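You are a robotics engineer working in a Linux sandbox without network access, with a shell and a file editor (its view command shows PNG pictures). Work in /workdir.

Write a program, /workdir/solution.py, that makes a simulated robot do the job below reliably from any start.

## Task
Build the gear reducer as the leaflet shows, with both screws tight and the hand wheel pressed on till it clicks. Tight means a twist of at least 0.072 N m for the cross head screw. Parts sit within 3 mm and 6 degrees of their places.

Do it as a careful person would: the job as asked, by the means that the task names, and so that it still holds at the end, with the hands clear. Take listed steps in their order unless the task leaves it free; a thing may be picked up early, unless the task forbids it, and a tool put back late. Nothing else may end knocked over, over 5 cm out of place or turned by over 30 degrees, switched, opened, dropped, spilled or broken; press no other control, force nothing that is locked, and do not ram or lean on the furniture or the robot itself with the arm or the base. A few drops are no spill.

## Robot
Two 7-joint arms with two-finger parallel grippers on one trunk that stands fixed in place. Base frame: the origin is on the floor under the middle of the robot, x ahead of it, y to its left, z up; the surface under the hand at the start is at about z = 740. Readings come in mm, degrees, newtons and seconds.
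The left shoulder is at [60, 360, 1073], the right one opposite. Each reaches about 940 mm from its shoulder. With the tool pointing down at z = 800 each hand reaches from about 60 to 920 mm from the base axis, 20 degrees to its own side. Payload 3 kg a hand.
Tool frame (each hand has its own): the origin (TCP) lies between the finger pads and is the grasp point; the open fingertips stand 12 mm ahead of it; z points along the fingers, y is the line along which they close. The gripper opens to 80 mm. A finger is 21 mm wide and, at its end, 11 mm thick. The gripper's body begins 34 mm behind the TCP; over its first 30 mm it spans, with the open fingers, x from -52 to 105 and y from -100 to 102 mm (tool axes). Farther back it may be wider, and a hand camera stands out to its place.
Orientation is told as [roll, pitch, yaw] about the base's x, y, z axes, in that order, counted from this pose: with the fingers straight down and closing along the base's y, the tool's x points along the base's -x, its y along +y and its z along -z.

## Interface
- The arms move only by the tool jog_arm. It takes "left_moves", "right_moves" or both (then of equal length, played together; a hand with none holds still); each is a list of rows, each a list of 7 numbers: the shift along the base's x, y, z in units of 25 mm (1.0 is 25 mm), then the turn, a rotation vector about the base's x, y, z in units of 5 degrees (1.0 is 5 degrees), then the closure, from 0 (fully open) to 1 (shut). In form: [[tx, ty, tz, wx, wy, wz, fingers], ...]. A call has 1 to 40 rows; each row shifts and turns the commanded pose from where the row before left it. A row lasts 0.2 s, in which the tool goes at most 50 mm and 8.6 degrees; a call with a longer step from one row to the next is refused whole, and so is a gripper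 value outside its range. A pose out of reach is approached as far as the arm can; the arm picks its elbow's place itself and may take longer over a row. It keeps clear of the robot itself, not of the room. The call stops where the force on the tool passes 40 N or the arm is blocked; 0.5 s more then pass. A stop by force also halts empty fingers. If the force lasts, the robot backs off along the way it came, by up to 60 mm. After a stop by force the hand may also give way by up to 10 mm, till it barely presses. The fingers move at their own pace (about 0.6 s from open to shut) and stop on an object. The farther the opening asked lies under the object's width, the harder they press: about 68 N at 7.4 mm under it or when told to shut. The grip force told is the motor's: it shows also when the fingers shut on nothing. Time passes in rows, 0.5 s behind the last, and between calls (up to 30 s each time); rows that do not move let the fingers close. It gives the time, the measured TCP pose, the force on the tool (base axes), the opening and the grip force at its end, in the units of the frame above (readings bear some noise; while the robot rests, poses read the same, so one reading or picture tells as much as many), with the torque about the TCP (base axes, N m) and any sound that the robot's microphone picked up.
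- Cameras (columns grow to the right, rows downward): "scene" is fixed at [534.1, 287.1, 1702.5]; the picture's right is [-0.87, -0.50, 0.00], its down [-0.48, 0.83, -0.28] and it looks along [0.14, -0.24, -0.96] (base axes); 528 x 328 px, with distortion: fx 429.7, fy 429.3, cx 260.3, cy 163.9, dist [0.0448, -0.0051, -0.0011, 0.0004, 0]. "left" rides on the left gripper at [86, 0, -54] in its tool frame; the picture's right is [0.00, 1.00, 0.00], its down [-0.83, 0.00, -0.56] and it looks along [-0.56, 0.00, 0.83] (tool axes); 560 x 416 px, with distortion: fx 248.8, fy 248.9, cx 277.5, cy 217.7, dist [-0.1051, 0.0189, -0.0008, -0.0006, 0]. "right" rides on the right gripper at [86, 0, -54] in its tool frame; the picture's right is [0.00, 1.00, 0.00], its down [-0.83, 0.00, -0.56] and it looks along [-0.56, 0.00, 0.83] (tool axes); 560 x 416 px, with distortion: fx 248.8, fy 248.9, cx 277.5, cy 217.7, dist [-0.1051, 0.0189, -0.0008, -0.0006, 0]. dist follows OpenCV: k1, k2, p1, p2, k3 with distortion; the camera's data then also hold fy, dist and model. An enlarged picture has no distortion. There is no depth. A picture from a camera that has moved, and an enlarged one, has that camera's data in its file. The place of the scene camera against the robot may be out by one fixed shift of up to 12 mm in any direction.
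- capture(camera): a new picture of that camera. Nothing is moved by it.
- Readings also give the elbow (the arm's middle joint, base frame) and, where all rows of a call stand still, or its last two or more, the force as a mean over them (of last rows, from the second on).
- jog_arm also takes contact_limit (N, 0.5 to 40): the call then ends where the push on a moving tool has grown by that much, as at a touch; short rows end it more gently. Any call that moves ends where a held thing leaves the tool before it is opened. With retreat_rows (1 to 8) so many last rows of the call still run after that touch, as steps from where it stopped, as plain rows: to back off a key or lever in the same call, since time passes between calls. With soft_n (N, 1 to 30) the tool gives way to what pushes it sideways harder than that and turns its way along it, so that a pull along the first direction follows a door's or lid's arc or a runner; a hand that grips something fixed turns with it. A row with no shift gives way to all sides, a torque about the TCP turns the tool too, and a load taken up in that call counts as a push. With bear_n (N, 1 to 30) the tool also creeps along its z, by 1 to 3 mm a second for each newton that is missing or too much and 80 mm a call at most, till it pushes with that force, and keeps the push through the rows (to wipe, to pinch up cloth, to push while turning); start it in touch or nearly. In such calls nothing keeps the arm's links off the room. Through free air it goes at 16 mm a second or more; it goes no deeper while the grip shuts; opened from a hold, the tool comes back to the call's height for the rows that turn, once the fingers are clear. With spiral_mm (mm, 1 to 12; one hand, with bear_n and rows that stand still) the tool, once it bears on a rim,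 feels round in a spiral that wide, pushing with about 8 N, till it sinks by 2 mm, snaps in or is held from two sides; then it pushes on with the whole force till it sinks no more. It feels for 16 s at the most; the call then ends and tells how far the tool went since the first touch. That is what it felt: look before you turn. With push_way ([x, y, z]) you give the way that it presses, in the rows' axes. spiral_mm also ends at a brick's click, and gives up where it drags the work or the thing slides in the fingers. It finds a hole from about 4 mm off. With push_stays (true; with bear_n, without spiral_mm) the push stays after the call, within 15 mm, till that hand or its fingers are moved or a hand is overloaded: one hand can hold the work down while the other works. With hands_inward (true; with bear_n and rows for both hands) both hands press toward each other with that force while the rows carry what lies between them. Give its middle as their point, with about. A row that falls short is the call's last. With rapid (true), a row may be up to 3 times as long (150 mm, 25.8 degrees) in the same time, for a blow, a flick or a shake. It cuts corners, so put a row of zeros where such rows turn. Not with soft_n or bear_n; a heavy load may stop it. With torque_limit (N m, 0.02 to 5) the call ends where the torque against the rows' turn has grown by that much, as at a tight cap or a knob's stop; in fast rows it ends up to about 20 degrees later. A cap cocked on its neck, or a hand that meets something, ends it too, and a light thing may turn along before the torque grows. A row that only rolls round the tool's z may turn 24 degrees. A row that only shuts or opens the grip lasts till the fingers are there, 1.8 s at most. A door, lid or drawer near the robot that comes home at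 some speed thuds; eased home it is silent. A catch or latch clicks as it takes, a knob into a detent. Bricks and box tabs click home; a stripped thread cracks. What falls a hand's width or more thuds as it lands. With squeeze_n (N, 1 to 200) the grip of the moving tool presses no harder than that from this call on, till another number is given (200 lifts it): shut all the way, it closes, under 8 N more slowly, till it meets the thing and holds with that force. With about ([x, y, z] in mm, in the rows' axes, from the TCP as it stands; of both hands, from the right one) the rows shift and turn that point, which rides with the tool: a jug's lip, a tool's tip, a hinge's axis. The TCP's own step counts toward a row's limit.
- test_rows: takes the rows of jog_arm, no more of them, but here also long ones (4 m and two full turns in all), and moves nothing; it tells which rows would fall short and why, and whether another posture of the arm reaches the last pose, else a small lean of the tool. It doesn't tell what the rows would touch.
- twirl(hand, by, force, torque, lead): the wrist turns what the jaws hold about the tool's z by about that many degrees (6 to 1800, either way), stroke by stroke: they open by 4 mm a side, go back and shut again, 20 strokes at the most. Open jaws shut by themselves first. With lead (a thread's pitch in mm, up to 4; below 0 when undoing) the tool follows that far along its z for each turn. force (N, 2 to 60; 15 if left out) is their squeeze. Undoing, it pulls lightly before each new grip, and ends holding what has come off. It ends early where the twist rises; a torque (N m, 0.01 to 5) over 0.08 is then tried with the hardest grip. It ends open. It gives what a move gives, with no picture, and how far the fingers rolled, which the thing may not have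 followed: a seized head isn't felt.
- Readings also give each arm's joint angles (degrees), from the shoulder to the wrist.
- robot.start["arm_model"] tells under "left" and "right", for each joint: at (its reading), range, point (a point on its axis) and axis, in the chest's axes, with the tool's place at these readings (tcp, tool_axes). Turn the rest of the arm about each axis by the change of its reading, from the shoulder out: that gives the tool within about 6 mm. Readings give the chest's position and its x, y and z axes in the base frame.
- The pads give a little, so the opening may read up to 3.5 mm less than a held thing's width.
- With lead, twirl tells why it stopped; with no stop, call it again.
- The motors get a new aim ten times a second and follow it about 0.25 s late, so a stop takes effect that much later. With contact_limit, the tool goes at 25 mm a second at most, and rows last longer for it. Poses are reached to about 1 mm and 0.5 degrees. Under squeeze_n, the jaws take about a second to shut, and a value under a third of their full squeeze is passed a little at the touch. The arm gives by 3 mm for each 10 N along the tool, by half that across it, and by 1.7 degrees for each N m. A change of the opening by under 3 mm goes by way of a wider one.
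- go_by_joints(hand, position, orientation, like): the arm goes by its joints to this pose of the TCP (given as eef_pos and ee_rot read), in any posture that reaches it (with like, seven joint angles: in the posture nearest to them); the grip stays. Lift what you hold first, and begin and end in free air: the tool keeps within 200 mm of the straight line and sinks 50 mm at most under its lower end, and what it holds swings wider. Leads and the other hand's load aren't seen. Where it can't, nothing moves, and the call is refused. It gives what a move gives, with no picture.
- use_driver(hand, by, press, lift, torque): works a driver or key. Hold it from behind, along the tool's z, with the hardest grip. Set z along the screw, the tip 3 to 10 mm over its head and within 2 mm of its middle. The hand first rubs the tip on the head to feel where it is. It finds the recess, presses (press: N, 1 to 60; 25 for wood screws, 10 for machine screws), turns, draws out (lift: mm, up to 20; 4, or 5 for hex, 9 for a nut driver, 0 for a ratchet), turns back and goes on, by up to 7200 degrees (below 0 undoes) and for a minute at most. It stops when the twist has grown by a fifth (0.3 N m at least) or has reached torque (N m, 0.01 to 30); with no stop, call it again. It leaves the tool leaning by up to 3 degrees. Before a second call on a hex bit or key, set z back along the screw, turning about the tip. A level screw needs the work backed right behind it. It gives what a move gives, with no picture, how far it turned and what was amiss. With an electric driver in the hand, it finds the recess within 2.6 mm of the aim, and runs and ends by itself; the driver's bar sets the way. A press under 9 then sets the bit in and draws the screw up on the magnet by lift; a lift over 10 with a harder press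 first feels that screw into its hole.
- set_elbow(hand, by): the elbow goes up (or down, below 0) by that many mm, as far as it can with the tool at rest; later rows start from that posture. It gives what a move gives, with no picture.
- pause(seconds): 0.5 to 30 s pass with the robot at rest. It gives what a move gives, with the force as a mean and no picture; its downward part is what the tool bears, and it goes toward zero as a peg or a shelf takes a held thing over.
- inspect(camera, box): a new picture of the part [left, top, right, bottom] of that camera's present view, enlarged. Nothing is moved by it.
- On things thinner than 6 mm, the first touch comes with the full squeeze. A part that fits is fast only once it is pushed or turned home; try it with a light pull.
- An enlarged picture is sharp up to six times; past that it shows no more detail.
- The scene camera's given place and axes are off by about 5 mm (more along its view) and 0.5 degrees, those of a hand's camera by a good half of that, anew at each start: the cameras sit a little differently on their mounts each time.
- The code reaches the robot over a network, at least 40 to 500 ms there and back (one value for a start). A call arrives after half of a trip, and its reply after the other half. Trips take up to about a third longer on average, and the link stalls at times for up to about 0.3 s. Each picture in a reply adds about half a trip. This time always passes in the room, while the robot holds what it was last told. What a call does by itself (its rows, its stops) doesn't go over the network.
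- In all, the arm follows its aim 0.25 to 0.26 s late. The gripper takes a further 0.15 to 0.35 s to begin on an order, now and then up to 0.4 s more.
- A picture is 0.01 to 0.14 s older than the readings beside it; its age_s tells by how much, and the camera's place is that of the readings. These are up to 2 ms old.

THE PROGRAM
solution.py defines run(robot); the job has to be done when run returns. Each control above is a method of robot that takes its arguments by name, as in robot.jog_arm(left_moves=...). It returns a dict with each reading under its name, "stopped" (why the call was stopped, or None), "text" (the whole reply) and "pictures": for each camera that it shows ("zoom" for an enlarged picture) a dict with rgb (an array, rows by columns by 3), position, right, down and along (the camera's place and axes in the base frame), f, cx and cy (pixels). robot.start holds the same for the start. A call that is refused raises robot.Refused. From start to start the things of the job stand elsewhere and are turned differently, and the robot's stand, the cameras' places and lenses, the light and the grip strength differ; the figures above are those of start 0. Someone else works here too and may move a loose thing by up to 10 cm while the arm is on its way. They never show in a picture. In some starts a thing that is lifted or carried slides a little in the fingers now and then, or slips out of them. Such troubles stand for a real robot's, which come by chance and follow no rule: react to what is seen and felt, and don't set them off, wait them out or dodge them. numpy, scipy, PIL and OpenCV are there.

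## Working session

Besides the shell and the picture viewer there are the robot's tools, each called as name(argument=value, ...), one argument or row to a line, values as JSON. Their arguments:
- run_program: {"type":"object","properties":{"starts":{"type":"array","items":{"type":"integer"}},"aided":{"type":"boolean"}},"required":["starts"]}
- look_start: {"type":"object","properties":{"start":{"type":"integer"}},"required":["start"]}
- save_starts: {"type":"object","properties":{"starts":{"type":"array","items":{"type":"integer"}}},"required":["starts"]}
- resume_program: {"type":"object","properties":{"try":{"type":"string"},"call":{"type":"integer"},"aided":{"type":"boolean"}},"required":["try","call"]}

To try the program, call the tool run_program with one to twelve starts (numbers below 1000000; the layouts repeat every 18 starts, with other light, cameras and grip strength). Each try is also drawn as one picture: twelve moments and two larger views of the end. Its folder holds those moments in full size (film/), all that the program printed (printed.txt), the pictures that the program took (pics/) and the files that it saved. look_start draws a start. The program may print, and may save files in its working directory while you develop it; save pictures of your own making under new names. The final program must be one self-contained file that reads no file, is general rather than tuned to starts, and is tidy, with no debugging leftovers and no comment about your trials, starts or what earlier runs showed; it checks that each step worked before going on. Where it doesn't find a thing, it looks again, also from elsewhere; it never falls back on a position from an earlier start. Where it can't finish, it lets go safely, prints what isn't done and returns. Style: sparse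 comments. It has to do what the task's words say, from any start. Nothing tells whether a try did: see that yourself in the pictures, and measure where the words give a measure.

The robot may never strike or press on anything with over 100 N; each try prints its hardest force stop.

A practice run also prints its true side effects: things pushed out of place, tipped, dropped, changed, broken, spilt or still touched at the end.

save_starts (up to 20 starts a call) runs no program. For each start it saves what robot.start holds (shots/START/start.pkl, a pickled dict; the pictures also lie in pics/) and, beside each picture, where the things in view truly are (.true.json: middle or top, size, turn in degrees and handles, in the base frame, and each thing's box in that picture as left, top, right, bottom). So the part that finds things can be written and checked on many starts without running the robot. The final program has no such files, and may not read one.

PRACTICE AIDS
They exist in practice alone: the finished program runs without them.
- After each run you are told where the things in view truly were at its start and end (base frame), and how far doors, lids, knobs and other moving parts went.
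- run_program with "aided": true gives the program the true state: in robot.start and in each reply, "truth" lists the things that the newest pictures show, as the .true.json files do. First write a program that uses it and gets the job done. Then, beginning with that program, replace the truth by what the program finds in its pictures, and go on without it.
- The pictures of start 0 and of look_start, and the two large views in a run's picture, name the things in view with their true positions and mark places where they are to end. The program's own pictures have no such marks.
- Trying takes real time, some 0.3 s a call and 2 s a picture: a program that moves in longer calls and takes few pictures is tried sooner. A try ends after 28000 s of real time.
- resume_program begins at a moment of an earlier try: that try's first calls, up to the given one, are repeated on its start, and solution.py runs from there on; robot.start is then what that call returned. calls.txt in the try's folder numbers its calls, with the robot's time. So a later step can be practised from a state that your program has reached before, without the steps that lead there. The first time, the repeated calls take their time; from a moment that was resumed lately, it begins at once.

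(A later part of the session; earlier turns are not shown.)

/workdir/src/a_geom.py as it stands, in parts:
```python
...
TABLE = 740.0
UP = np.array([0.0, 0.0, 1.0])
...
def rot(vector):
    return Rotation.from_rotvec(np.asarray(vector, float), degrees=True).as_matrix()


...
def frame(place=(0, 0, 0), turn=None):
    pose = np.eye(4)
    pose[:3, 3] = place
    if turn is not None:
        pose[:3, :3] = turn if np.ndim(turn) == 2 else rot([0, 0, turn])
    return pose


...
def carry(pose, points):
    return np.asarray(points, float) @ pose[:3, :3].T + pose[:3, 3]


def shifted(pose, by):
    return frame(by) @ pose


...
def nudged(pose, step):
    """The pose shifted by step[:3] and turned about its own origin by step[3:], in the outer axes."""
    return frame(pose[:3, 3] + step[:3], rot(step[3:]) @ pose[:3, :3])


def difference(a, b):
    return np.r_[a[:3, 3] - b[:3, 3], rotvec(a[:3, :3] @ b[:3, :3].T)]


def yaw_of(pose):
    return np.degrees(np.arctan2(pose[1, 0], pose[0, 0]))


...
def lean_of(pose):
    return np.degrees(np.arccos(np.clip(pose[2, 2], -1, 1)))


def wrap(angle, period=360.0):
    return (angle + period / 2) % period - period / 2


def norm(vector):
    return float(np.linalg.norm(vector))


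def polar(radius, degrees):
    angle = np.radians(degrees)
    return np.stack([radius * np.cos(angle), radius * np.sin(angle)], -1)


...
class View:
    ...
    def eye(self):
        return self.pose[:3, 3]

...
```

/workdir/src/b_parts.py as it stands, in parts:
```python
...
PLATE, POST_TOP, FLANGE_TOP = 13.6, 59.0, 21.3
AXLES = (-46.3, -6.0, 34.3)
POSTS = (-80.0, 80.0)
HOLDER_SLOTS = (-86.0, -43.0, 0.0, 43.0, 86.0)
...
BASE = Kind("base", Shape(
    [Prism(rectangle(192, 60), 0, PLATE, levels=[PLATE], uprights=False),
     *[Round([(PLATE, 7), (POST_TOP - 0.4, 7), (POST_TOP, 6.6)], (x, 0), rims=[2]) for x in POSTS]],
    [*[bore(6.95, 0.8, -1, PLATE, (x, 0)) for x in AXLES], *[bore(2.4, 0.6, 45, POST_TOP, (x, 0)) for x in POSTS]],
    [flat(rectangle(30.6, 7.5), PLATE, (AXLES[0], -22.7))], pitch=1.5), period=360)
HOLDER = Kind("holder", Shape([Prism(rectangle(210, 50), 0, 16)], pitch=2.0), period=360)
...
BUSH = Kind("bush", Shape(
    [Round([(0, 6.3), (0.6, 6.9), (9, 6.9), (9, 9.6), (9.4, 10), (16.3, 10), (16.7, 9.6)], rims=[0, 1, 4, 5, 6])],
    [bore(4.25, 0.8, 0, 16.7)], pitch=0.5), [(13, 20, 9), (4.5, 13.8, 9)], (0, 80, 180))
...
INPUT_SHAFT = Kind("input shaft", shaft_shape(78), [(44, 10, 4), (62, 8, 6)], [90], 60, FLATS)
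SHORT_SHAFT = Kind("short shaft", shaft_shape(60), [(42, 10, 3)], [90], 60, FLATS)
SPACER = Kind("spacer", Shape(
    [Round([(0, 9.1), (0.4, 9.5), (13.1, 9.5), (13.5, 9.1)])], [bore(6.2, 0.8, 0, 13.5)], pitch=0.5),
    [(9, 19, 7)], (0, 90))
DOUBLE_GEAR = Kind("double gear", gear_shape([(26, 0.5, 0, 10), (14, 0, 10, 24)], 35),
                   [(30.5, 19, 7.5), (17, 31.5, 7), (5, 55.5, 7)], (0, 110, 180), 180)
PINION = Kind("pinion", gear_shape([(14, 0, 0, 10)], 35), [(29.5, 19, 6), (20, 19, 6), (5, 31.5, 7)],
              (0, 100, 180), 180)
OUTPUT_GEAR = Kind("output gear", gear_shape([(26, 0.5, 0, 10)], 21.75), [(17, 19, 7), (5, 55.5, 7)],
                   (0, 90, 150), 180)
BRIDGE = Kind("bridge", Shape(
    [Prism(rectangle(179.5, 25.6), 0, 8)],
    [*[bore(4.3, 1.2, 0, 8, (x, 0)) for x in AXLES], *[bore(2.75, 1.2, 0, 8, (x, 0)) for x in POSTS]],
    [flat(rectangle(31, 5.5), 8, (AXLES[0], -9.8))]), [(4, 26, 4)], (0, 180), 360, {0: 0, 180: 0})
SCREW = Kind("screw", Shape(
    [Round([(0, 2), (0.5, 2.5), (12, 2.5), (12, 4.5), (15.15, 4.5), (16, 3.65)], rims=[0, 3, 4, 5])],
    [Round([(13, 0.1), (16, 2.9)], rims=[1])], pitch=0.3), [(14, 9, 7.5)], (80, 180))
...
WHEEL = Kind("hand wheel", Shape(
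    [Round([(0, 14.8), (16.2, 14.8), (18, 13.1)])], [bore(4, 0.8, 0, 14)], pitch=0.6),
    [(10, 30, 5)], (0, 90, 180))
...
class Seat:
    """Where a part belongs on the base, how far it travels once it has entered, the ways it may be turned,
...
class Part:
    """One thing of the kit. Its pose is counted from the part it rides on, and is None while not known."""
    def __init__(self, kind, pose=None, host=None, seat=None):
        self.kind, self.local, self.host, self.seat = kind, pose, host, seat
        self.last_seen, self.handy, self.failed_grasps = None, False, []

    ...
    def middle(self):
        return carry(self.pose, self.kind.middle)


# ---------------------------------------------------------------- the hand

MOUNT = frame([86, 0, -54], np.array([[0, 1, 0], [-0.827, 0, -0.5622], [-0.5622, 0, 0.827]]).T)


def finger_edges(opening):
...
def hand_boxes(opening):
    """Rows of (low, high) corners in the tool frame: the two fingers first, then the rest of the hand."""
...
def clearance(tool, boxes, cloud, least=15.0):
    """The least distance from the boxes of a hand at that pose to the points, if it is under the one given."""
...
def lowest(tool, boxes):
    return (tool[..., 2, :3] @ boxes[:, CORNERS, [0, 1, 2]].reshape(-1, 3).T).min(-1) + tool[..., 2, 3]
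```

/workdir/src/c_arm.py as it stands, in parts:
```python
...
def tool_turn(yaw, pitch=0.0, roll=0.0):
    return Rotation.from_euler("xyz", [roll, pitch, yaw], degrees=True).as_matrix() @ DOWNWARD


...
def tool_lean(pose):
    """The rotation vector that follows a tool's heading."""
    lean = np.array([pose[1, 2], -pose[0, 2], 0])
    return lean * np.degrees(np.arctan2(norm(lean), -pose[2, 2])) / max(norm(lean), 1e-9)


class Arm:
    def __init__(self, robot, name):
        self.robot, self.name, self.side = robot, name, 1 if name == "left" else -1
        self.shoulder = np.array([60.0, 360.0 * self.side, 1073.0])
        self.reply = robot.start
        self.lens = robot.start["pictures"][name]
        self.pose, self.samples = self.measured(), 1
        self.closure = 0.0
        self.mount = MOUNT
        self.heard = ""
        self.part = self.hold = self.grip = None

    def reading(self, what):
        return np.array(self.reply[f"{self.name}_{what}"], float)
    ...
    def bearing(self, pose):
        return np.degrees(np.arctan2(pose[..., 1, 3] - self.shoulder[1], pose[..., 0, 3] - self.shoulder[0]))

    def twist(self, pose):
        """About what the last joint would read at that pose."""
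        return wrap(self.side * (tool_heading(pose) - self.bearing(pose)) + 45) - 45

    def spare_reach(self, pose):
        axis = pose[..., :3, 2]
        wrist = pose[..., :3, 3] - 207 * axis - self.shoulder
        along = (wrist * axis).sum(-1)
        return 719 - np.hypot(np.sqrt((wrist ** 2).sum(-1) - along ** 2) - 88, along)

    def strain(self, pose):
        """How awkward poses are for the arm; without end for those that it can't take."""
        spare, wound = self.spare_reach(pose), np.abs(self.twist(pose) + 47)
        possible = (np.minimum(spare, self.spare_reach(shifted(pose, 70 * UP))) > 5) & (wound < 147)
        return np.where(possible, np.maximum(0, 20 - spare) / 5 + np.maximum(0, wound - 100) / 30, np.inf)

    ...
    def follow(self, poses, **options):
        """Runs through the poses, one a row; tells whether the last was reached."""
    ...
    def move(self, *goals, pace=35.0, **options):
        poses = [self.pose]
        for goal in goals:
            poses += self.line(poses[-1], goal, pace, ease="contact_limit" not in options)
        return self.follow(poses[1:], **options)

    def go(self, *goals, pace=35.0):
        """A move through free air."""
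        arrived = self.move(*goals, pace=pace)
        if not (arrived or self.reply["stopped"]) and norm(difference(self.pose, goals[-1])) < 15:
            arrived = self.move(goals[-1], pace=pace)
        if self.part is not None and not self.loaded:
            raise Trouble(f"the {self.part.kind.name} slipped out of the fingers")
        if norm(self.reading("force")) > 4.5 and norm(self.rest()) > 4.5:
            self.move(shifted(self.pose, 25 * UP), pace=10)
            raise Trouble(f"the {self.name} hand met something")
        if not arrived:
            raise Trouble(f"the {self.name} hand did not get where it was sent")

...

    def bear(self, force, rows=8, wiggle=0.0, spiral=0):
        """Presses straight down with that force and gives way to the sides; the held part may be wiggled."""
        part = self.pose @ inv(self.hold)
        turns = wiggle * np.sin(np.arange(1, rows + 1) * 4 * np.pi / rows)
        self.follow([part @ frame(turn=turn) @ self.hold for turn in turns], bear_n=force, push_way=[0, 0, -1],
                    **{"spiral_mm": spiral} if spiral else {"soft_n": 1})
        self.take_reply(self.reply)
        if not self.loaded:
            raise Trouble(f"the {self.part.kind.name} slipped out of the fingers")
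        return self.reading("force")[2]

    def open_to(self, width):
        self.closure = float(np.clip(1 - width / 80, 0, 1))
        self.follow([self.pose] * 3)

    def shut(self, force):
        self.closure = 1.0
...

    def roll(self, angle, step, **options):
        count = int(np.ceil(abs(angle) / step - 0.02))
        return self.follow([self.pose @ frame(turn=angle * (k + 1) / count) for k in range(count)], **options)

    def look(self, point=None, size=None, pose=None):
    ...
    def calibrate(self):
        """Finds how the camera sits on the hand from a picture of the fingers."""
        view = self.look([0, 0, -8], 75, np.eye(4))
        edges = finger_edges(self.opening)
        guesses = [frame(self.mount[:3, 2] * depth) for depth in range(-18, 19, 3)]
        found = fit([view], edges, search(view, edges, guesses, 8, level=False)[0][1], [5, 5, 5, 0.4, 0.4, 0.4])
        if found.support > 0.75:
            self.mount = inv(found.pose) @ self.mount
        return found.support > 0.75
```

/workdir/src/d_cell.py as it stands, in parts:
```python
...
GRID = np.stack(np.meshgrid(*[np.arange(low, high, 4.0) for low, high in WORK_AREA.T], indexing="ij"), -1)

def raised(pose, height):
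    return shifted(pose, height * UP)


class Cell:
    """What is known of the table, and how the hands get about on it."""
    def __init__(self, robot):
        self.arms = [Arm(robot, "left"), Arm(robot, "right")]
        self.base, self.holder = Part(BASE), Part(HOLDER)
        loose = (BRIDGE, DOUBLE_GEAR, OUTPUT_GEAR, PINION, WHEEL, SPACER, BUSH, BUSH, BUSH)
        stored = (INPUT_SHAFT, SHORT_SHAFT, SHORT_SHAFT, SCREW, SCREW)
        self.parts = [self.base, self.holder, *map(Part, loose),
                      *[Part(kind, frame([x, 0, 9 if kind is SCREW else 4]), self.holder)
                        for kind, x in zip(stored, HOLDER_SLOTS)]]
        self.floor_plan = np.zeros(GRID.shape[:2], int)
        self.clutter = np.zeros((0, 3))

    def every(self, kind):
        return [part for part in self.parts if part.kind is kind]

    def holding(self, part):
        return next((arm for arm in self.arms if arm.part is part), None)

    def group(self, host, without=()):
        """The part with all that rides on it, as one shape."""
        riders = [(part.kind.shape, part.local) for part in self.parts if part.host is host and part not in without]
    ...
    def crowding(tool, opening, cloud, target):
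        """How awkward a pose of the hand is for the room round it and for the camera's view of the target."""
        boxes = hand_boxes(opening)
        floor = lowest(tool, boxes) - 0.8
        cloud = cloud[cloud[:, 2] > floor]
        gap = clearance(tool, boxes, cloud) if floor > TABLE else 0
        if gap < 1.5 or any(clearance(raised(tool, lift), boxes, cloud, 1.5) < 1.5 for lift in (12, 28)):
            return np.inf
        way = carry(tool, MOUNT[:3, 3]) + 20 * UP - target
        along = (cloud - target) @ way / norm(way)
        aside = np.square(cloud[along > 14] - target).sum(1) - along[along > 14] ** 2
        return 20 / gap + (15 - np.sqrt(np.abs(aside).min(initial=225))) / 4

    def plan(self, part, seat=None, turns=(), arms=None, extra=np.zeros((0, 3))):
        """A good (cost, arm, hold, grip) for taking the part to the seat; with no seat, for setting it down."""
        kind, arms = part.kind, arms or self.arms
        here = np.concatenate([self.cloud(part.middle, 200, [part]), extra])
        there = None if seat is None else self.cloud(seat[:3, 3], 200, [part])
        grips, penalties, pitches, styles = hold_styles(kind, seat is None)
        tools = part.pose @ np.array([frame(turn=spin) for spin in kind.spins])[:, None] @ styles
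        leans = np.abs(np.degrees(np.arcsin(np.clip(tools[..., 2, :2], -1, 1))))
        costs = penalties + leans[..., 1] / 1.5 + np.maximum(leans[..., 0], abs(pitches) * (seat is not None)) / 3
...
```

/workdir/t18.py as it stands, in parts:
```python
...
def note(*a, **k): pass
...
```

```bash
cd /workdir && python3 - <<'E'
def sub(path, old, new, count=1):
    s=open(path).read()
    assert s.count(old)>=1, (path, old[:60])
    open(path,'w').write(s.replace(old,new,count))
b='src/b_parts.py'
sub(b,"self.last_seen, self.handy, self.failed_grasps = None, False, []","self.last_seen, self.handy, self.failures = None, False, []")
sub(b,'''        return carry(self.pose, self.kind.middle)

''','''        return carry(self.pose, self.kind.middle)

    def doubt(self, tools):
        """A cost for poses of the hand that are like those that have failed with this part."""
        alike = [(np.abs(tools - failed) < [0.2, 0.2, 0.2, 15]).all((-2, -1)) for failed in self.failures]
        return 10 * np.sum(alike, 0)

''')
c='src/c_arm.py'
sub(c,"        self.part = self.hold = self.grip = None\n","        self.part = self.hold = self.grip = None\n        self.tries = 0\n")
sub(c,'''        possible = (np.minimum(spare, self.spare_reach(shifted(pose, 70 * UP))) > 5) & (wound < 147)
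''','''        possible = (np.minimum(spare, self.spare_reach(raised(pose, 70))) > 5) & (wound < 147) & wrist_clear(pose)
''')
sub(c,"wrist = pose[..., :3, 3] - 207 * axis - self.shoulder","wrist = pose[..., :3, 3] - WRIST * axis - self.shoulder")
sub(c,'''class Arm:''','''def wrist_clear(pose):
    return pose[..., 2, 3] - WRIST * pose[..., 2, 2] > TABLE + 112


class Arm:''')
sub(b,'''MOUNT = frame(''','''WRIST = 207.0
MOUNT = frame(''')
sub(c,"self.move(shifted(self.pose, 25 * UP), pace=10)","self.move(raised(self.pose, 25), pace=10)")
sub(c,'''    def bear(self''','''    def touch(self, depth, force, pace):
        """Goes straight down by that much at the most; tells whether something was met."""
        goal = raised(self.pose, -depth)
        if self.move(goal, pace=pace, contact_limit=force):
            return False
        self.pose = raised(goal, self.pose[2, 3] - goal[2, 3])
        return True

    def bear(self''')
sub(c,'''        self.follow([self.pose] * 3)

    def shut''','''        for _ in range(3):
            self.follow([self.pose] * 3)
            if self.opening > width - 2:
                break

    def shut''')
sub(c,'''    def roll(self, angle, step, **options):
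        count = int(np.ceil(abs(angle) / step - 0.02))
        return self.follow([self.pose @ frame(turn=angle * (k + 1) / count) for k in range(count)], **options)
''','''    def swivel(self, angle, step, **options):
        """Turns the hand about the upright through its TCP."""
        turns = np.linspace(0, angle, int(abs(angle) / step) + 2)[1:]
        return self.follow([nudged(self.pose, np.array([0, 0, 0, 0, 0, turn])) for turn in turns], **options)
''')
sub(c,'''        if found.support > 0.75:
            self.mount''','''        note("calibrate", self.name, found.support, difference(found.pose, np.eye(4)), view=view, items=[(edges, found.pose)])
        if found.support > 0.75:
            self.mount''')

d='src/d_cell.py'
s=open(d).read()
s=s.replace('''def raised(pose, height):
    return shifted(pose, height * UP)


''','')
i=s.index('        self.base, self.holder = Part'); j=s.index('        self.floor_plan = np.zeros')
s=s[:i]+'''        self.base, self.holder = Part(BASE), Part(HOLDER)
        bushes = [Part(BUSH, seat=Seat(x, PLATE - 9, 9)) for x in AXLES]
        shafts = [Part(kind, frame([slot, 0, 4]), self.holder, Seat(x, FLANGE_TOP - 12, 12))
                  for kind, slot, x in zip((INPUT_SHAFT, SHORT_SHAFT, SHORT_SHAFT), HOLDER_SLOTS, AXLES)]
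        keyed = range(0, 360, 60)
        double = Part(DOUBLE_GEAR, seat=Seat(AXLES[1], FLANGE_TOP, 48, keyed, shafts[1]))
        spacer = Part(SPACER, seat=Seat(AXLES[2], FLANGE_TOP, 48, drop=3))
        pinion = Part(PINION, seat=Seat(AXLES[0], FLANGE_TOP, 66, keyed, shafts[0], (double, (26, 0.5), (14, 0))))
        output = Part(OUTPUT_GEAR, seat=Seat(AXLES[2], FLANGE_TOP + SPACER.height, 35, keyed, shafts[2],
                                             (double, (14, 0), (26, 0.5))))
        bridge = Part(BRIDGE, seat=Seat(0, POST_TOP, 29, [0]))
        screws = [Part(SCREW, frame([slot, 0, 9]), self.holder, Seat(x, POST_TOP - 1, 9, drop=1.5))
                  for slot, x in zip(HOLDER_SLOTS[3:], POSTS)]
        wheel = Part(WHEEL, seat=Seat(AXLES[0], FLANGE_TOP + 52, 14))
        self.kit = [*bushes, *shafts, spacer, double, pinion, output, bridge, *screws, wheel]
        self.parts = [self.base, self.holder, *sorted(self.kit, key=lambda part: -part.kind.size)]
'''+s[j:]
s=s.replace('''        floor = lowest(tool, boxes) - 0.8
        cloud = cloud[cloud[:, 2] > floor]
        gap = clearance(tool, boxes, cloud) if floor > TABLE else 0
''','''        floor = lowest(tool, boxes)
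        cloud = cloud[cloud[:, 2] > floor - 0.8]
        gap = clearance(tool, boxes, cloud) if floor > TABLE else 0
''')
i=s.index('    def plan(self'); 
s=s[:i]+'''    def plan(self, part, rough=False, arms=None, pose=None, foresee=False):
        """A good (cost, arm, hold, grip) for taking the part to its seat, or roughly, only to set it down.
        With foresee, the gear train is counted as if it stood already."""
        kind, arms, pose = part.kind, arms or self.arms, part.pose if pose is None else pose
        seat = raised(self.base.pose @ part.seat.local, part.seat.drop)
        train = [carry(self.base.pose @ other.seat.local, other.kind.cloud) for other in self.kit[:self.kit.index(part)]]
        here = np.concatenate([self.cloud(carry(pose, kind.middle), 200, [part]), *train * foresee])
        there = self.cloud(seat[:3, 3], 200, [part])
        grips, penalties, pitches, styles = hold_styles(kind, rough)
        spins, misfits = map(np.array, zip(*kind.spins.items()))
        tools = pose @ np.array([frame(turn=spin) for spin in spins])[:, None] @ styles
        leans = np.abs(np.degrees(np.arcsin(np.clip(tools[..., 2, :2], -1, 1))))
        costs = penalties + misfits[:, None] + part.doubt(tools) + leans[..., 1] / 2 + leans[..., 1] ** 2 / 40
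        costs += np.maximum(leans[..., 0], abs(pitches) * (not rough)) / 3
        costs[lowest(tools, hand_boxes(20)) < TABLE + 0.1] = np.inf
        costs = np.array([costs + arm.strain(tools) + abs(arm.twist(tools) - arm.twist(arm.pose)) / 200
                          for arm in arms])

        @functools.cache
        def crowding_there(style, spin):
            goal = seat @ frame(turn=spin) @ styles[style]
            return self.crowding(goal, grips[style].width + 6, there, carry(seat, kind.middle)) + part.doubt(goal)

        @functools.cache
        def arrivals(arm, style, spins):
            goals = seat @ np.array([frame(turn=spin) for spin in spins]) @ styles[style]
            ends = [strain + (strain < np.inf and crowding_there(style, spin))
                    for strain, spin in zip(arm.strain(goals), spins)]
            return np.array(ends), arm.twist(goals)

        best = (np.inf, None, None, None)
        for number, turn, style in zip(*np.unravel_index(np.argsort(costs, axis=None), costs.shape)):
            cost, arm, spin, tool = costs[number, turn, style], arms[number], spins[turn], tools[turn, style]
            if cost + 2.6 >= 0.8 * best[0]:
                break
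            if rough:
                cost += 1.3
            else:
                ends, twists = arrivals(arm, style, tuple(sorted((spin + turn) % 360 for turn in part.seat.turns)))
                cost += (ends + abs(twists - arm.twist(tool)) / 200).min()
            if cost + 1.3 < best[0]:
                cost += self.crowding(tool, grips[style].width + 10, here, carry(pose, grips[style].point))
                if cost < best[0]:
                    best = (cost, arm, frame(turn=spin) @ styles[style], grips[style])
        return best

    def awkwardness(self, arm, part, hold, grip, goals):
        """What it costs the hand to bring the part, held so, to each of these poses."""
        cloud, tools = self.cloud(goals[0][:3, 3], 200, [part]), np.array(goals) @ hold
        costs = arm.strain(tools) + abs(arm.twist(tools) - arm.twist(arm.pose)) / 200 + part.doubt(tools)
        for i in np.flatnonzero(costs < np.inf):
            costs[i] += self.crowding(tools[i], grip.width + 6, cloud, carry(goals[i], part.kind.middle))
        return costs

    def landings(self, arm, part, hold, grip, near):
        """Some (cost, pose) for the part, held so, on free places of the table and as upright as can be."""
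        kind, yaw = part.kind, yaw_of(self.base.pose)
        things = cKDTree(np.r_[self.cloud(near, 2000, [part])[:, :2], GRID[self.floor_plan <= 0]])
        base = cKDTree(carry(self.base.pose, BASE.cloud)[:, :2])

        def cramped(points):
            room = things.query(points[..., :2])[0].min(-1)
            spare = np.minimum(room, base.query(points[..., :2])[0].min(-1) - 50)
            return np.where(room > 8, np.maximum(0, 70 - spare) ** 2 / 150, np.inf)

        points = GRID[::5, ::5].reshape(-1, 2)
        penalty = (cramped(points[:, None] + polar(np.linspace(-1, 1, 7) * kind.radius, yaw))
                   + np.abs(points[:, 0] - 660) / 14 + np.linalg.norm(points - near[:2], axis=1) / 80
                   + np.maximum(0, np.linalg.norm(points - arm.shoulder[:2], axis=1) - 720) / 5)
        spots = []
        for i in np.argsort(penalty)[:400]:
            if len(spots) < 10 and all(norm(points[i] - points[other]) > 50 for other in spots):
                spots.append(i)
        headings = np.arange(-45, 46, 15) if kind is BRIDGE else np.arange(0, 360, 15)
        releases, found = sorted(zip(*release_poses(kind, hold, grip)), key=lambda entry: entry[0])[:12], []
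        for i in spots:
            spot, best = frame([*points[i], TABLE], yaw), (np.inf, None)
            for cost, pose in releases:
                if cost + penalty[i] + 2 >= best[0]:
                    break
                goals = np.array([spot @ frame(turn=heading) @ pose for heading in headings])
                costs = cost + penalty[i] + self.awkwardness(arm, part, hold, grip, goals)
                costs += cramped(np.array([carry(goal, kind.cloud[::len(kind.cloud) // 40]) for goal in goals])) / 2
                # A lying part whose top points away could not be taken from that side.
                costs += 12 * np.maximum(0, goals[:, :2, 2] @ polar(1, arm.bearing(spot)))
                costs += (kind is BRIDGE) * abs(headings) / 10
                best = min(best, (costs.min(), goals[np.argmin(costs)]), key=lambda entry: entry[0])
            found += [best] * int(best[0] < np.inf)
        return sorted(found, key=lambda entry: entry[0])


def lying(kind, turns):
    """The poses of a part that touches level ground at the origin when it is turned so."""
    poses = np.tile(np.eye(4), (len(turns), 1, 1))
    poses[:, :3, :3] = turns
    poses[:, :3, 3] = -np.c_[(turns @ kind.middle)[:, :2], (turns[:, 2] @ kind.cloud.T).min(1)]
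    return poses


def settled(kind, pose, upright=7):
    """A part's pose without the small errors that resting on the table rules out."""
    turn = pose[:3, :3]
    if carry(pose, kind.cloud)[:, 2].min() > TABLE + 3:
        return pose
    if lean_of(pose) < upright:
        turn = rot([0, 0, yaw_of(pose)])
    elif kind is not BRIDGE:
        turn = turn @ rot([0, 0, wrap(np.degrees(np.arctan2(pose[2, 1], pose[2, 0])), 360 / len(kind.spins))])
    return shifted(lying(kind, turn[None])[0], [*carry(pose, kind.middle)[:2], TABLE])


def release_poses(kind, hold, grip):
    """Costs and poses for letting a part, held so, go on level ground; it is to come to rest upright if it can."""
    tilts, lean = np.arange(0, 181, 3), tool_lean(hold)
    rests = kind.rests[np.abs(tilts[:, None] - kind.rests).argmin(1)]
    poses = lying(kind, rot(-np.outer(tilts, lean / max(norm(lean), 1e-9))))
    tools = raised(poses @ hold, TABLE)
    free = (abs(tilts - rests) <= 24) & (lowest(tools, hand_boxes(grip.width + 6)) > TABLE + 0.1) & wrist_clear(tools)
    return (abs(tilts - rests) / 2 + (rests - kind.rests[0]) / 1.5)[free], poses[free]


@functools.cache
def hold_styles(kind, rough):
    """Ways to hold a part, but for the spin about its axis: grips, penalties, pitches and tool poses in the
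    part's frame. Rough ones only serve to set it down, and are the worse the less upright they can do so."""
    bridge, stands = kind is BRIDGE, 0 in kind.rests
    rolls = [0] if not rough else range(-24, 25, 3) if bridge else range(-12, 13, 6)
    offsets = [0] if not bridge else range(-72, 73, 18) if rough else (0, 18, -18, 36, -36)
    steepest = 176 if rough else 56 if stands else 80
    pitches = range(-32, 49, 8) if bridge else range(-steepest, steepest + 1, 8)
    found = []
    for grip in kind.grips[:1] if stands and not rough else kind.grips:
        depths = sorted({grip.ahead, *[depth for depth in (6, 7.5, 9, 10.5) if depth > grip.ahead]})
        sides = [0] if bridge else (0, 3, -3, 6, -6)
        for pitch, roll, offset, ahead, side in itertools.product(pitches, rolls, offsets, depths, sides):
            contact = ahead + grip.width / 2 * np.sin(np.radians(abs(roll)))
            if (roll and (side or contact > 11.5 or abs(pitch) > 50)) or (side and not pitch):
                continue
            penalty = abs(offset) / 8 + abs(side) / 3 + (ahead - grip.ahead) / 3 + 2 * (contact > 10)
            penalty += 6 * (grip is not kind.grips[0])
            turn = rot([roll, 0, 0]) @ tool_turn(0, pitch)
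            tool = frame(grip.point + [offset, 0, 0] - turn @ [side, 0, ahead], turn)
            if rough:
                penalty += release_poses(kind, tool, grip)[0].min(initial=np.inf) * 0.75
            if penalty < np.inf and clearance(tool, hand_boxes(grip.width + 5), kind.cloud, 0.5) == 0.5:
                found.append((grip, penalty, pitch, tool))
    grips, *columns = zip(*found)
    return grips, *map(np.array, columns)
'''
open(d,'w').write(s)
E
```

```text
(no output)
```

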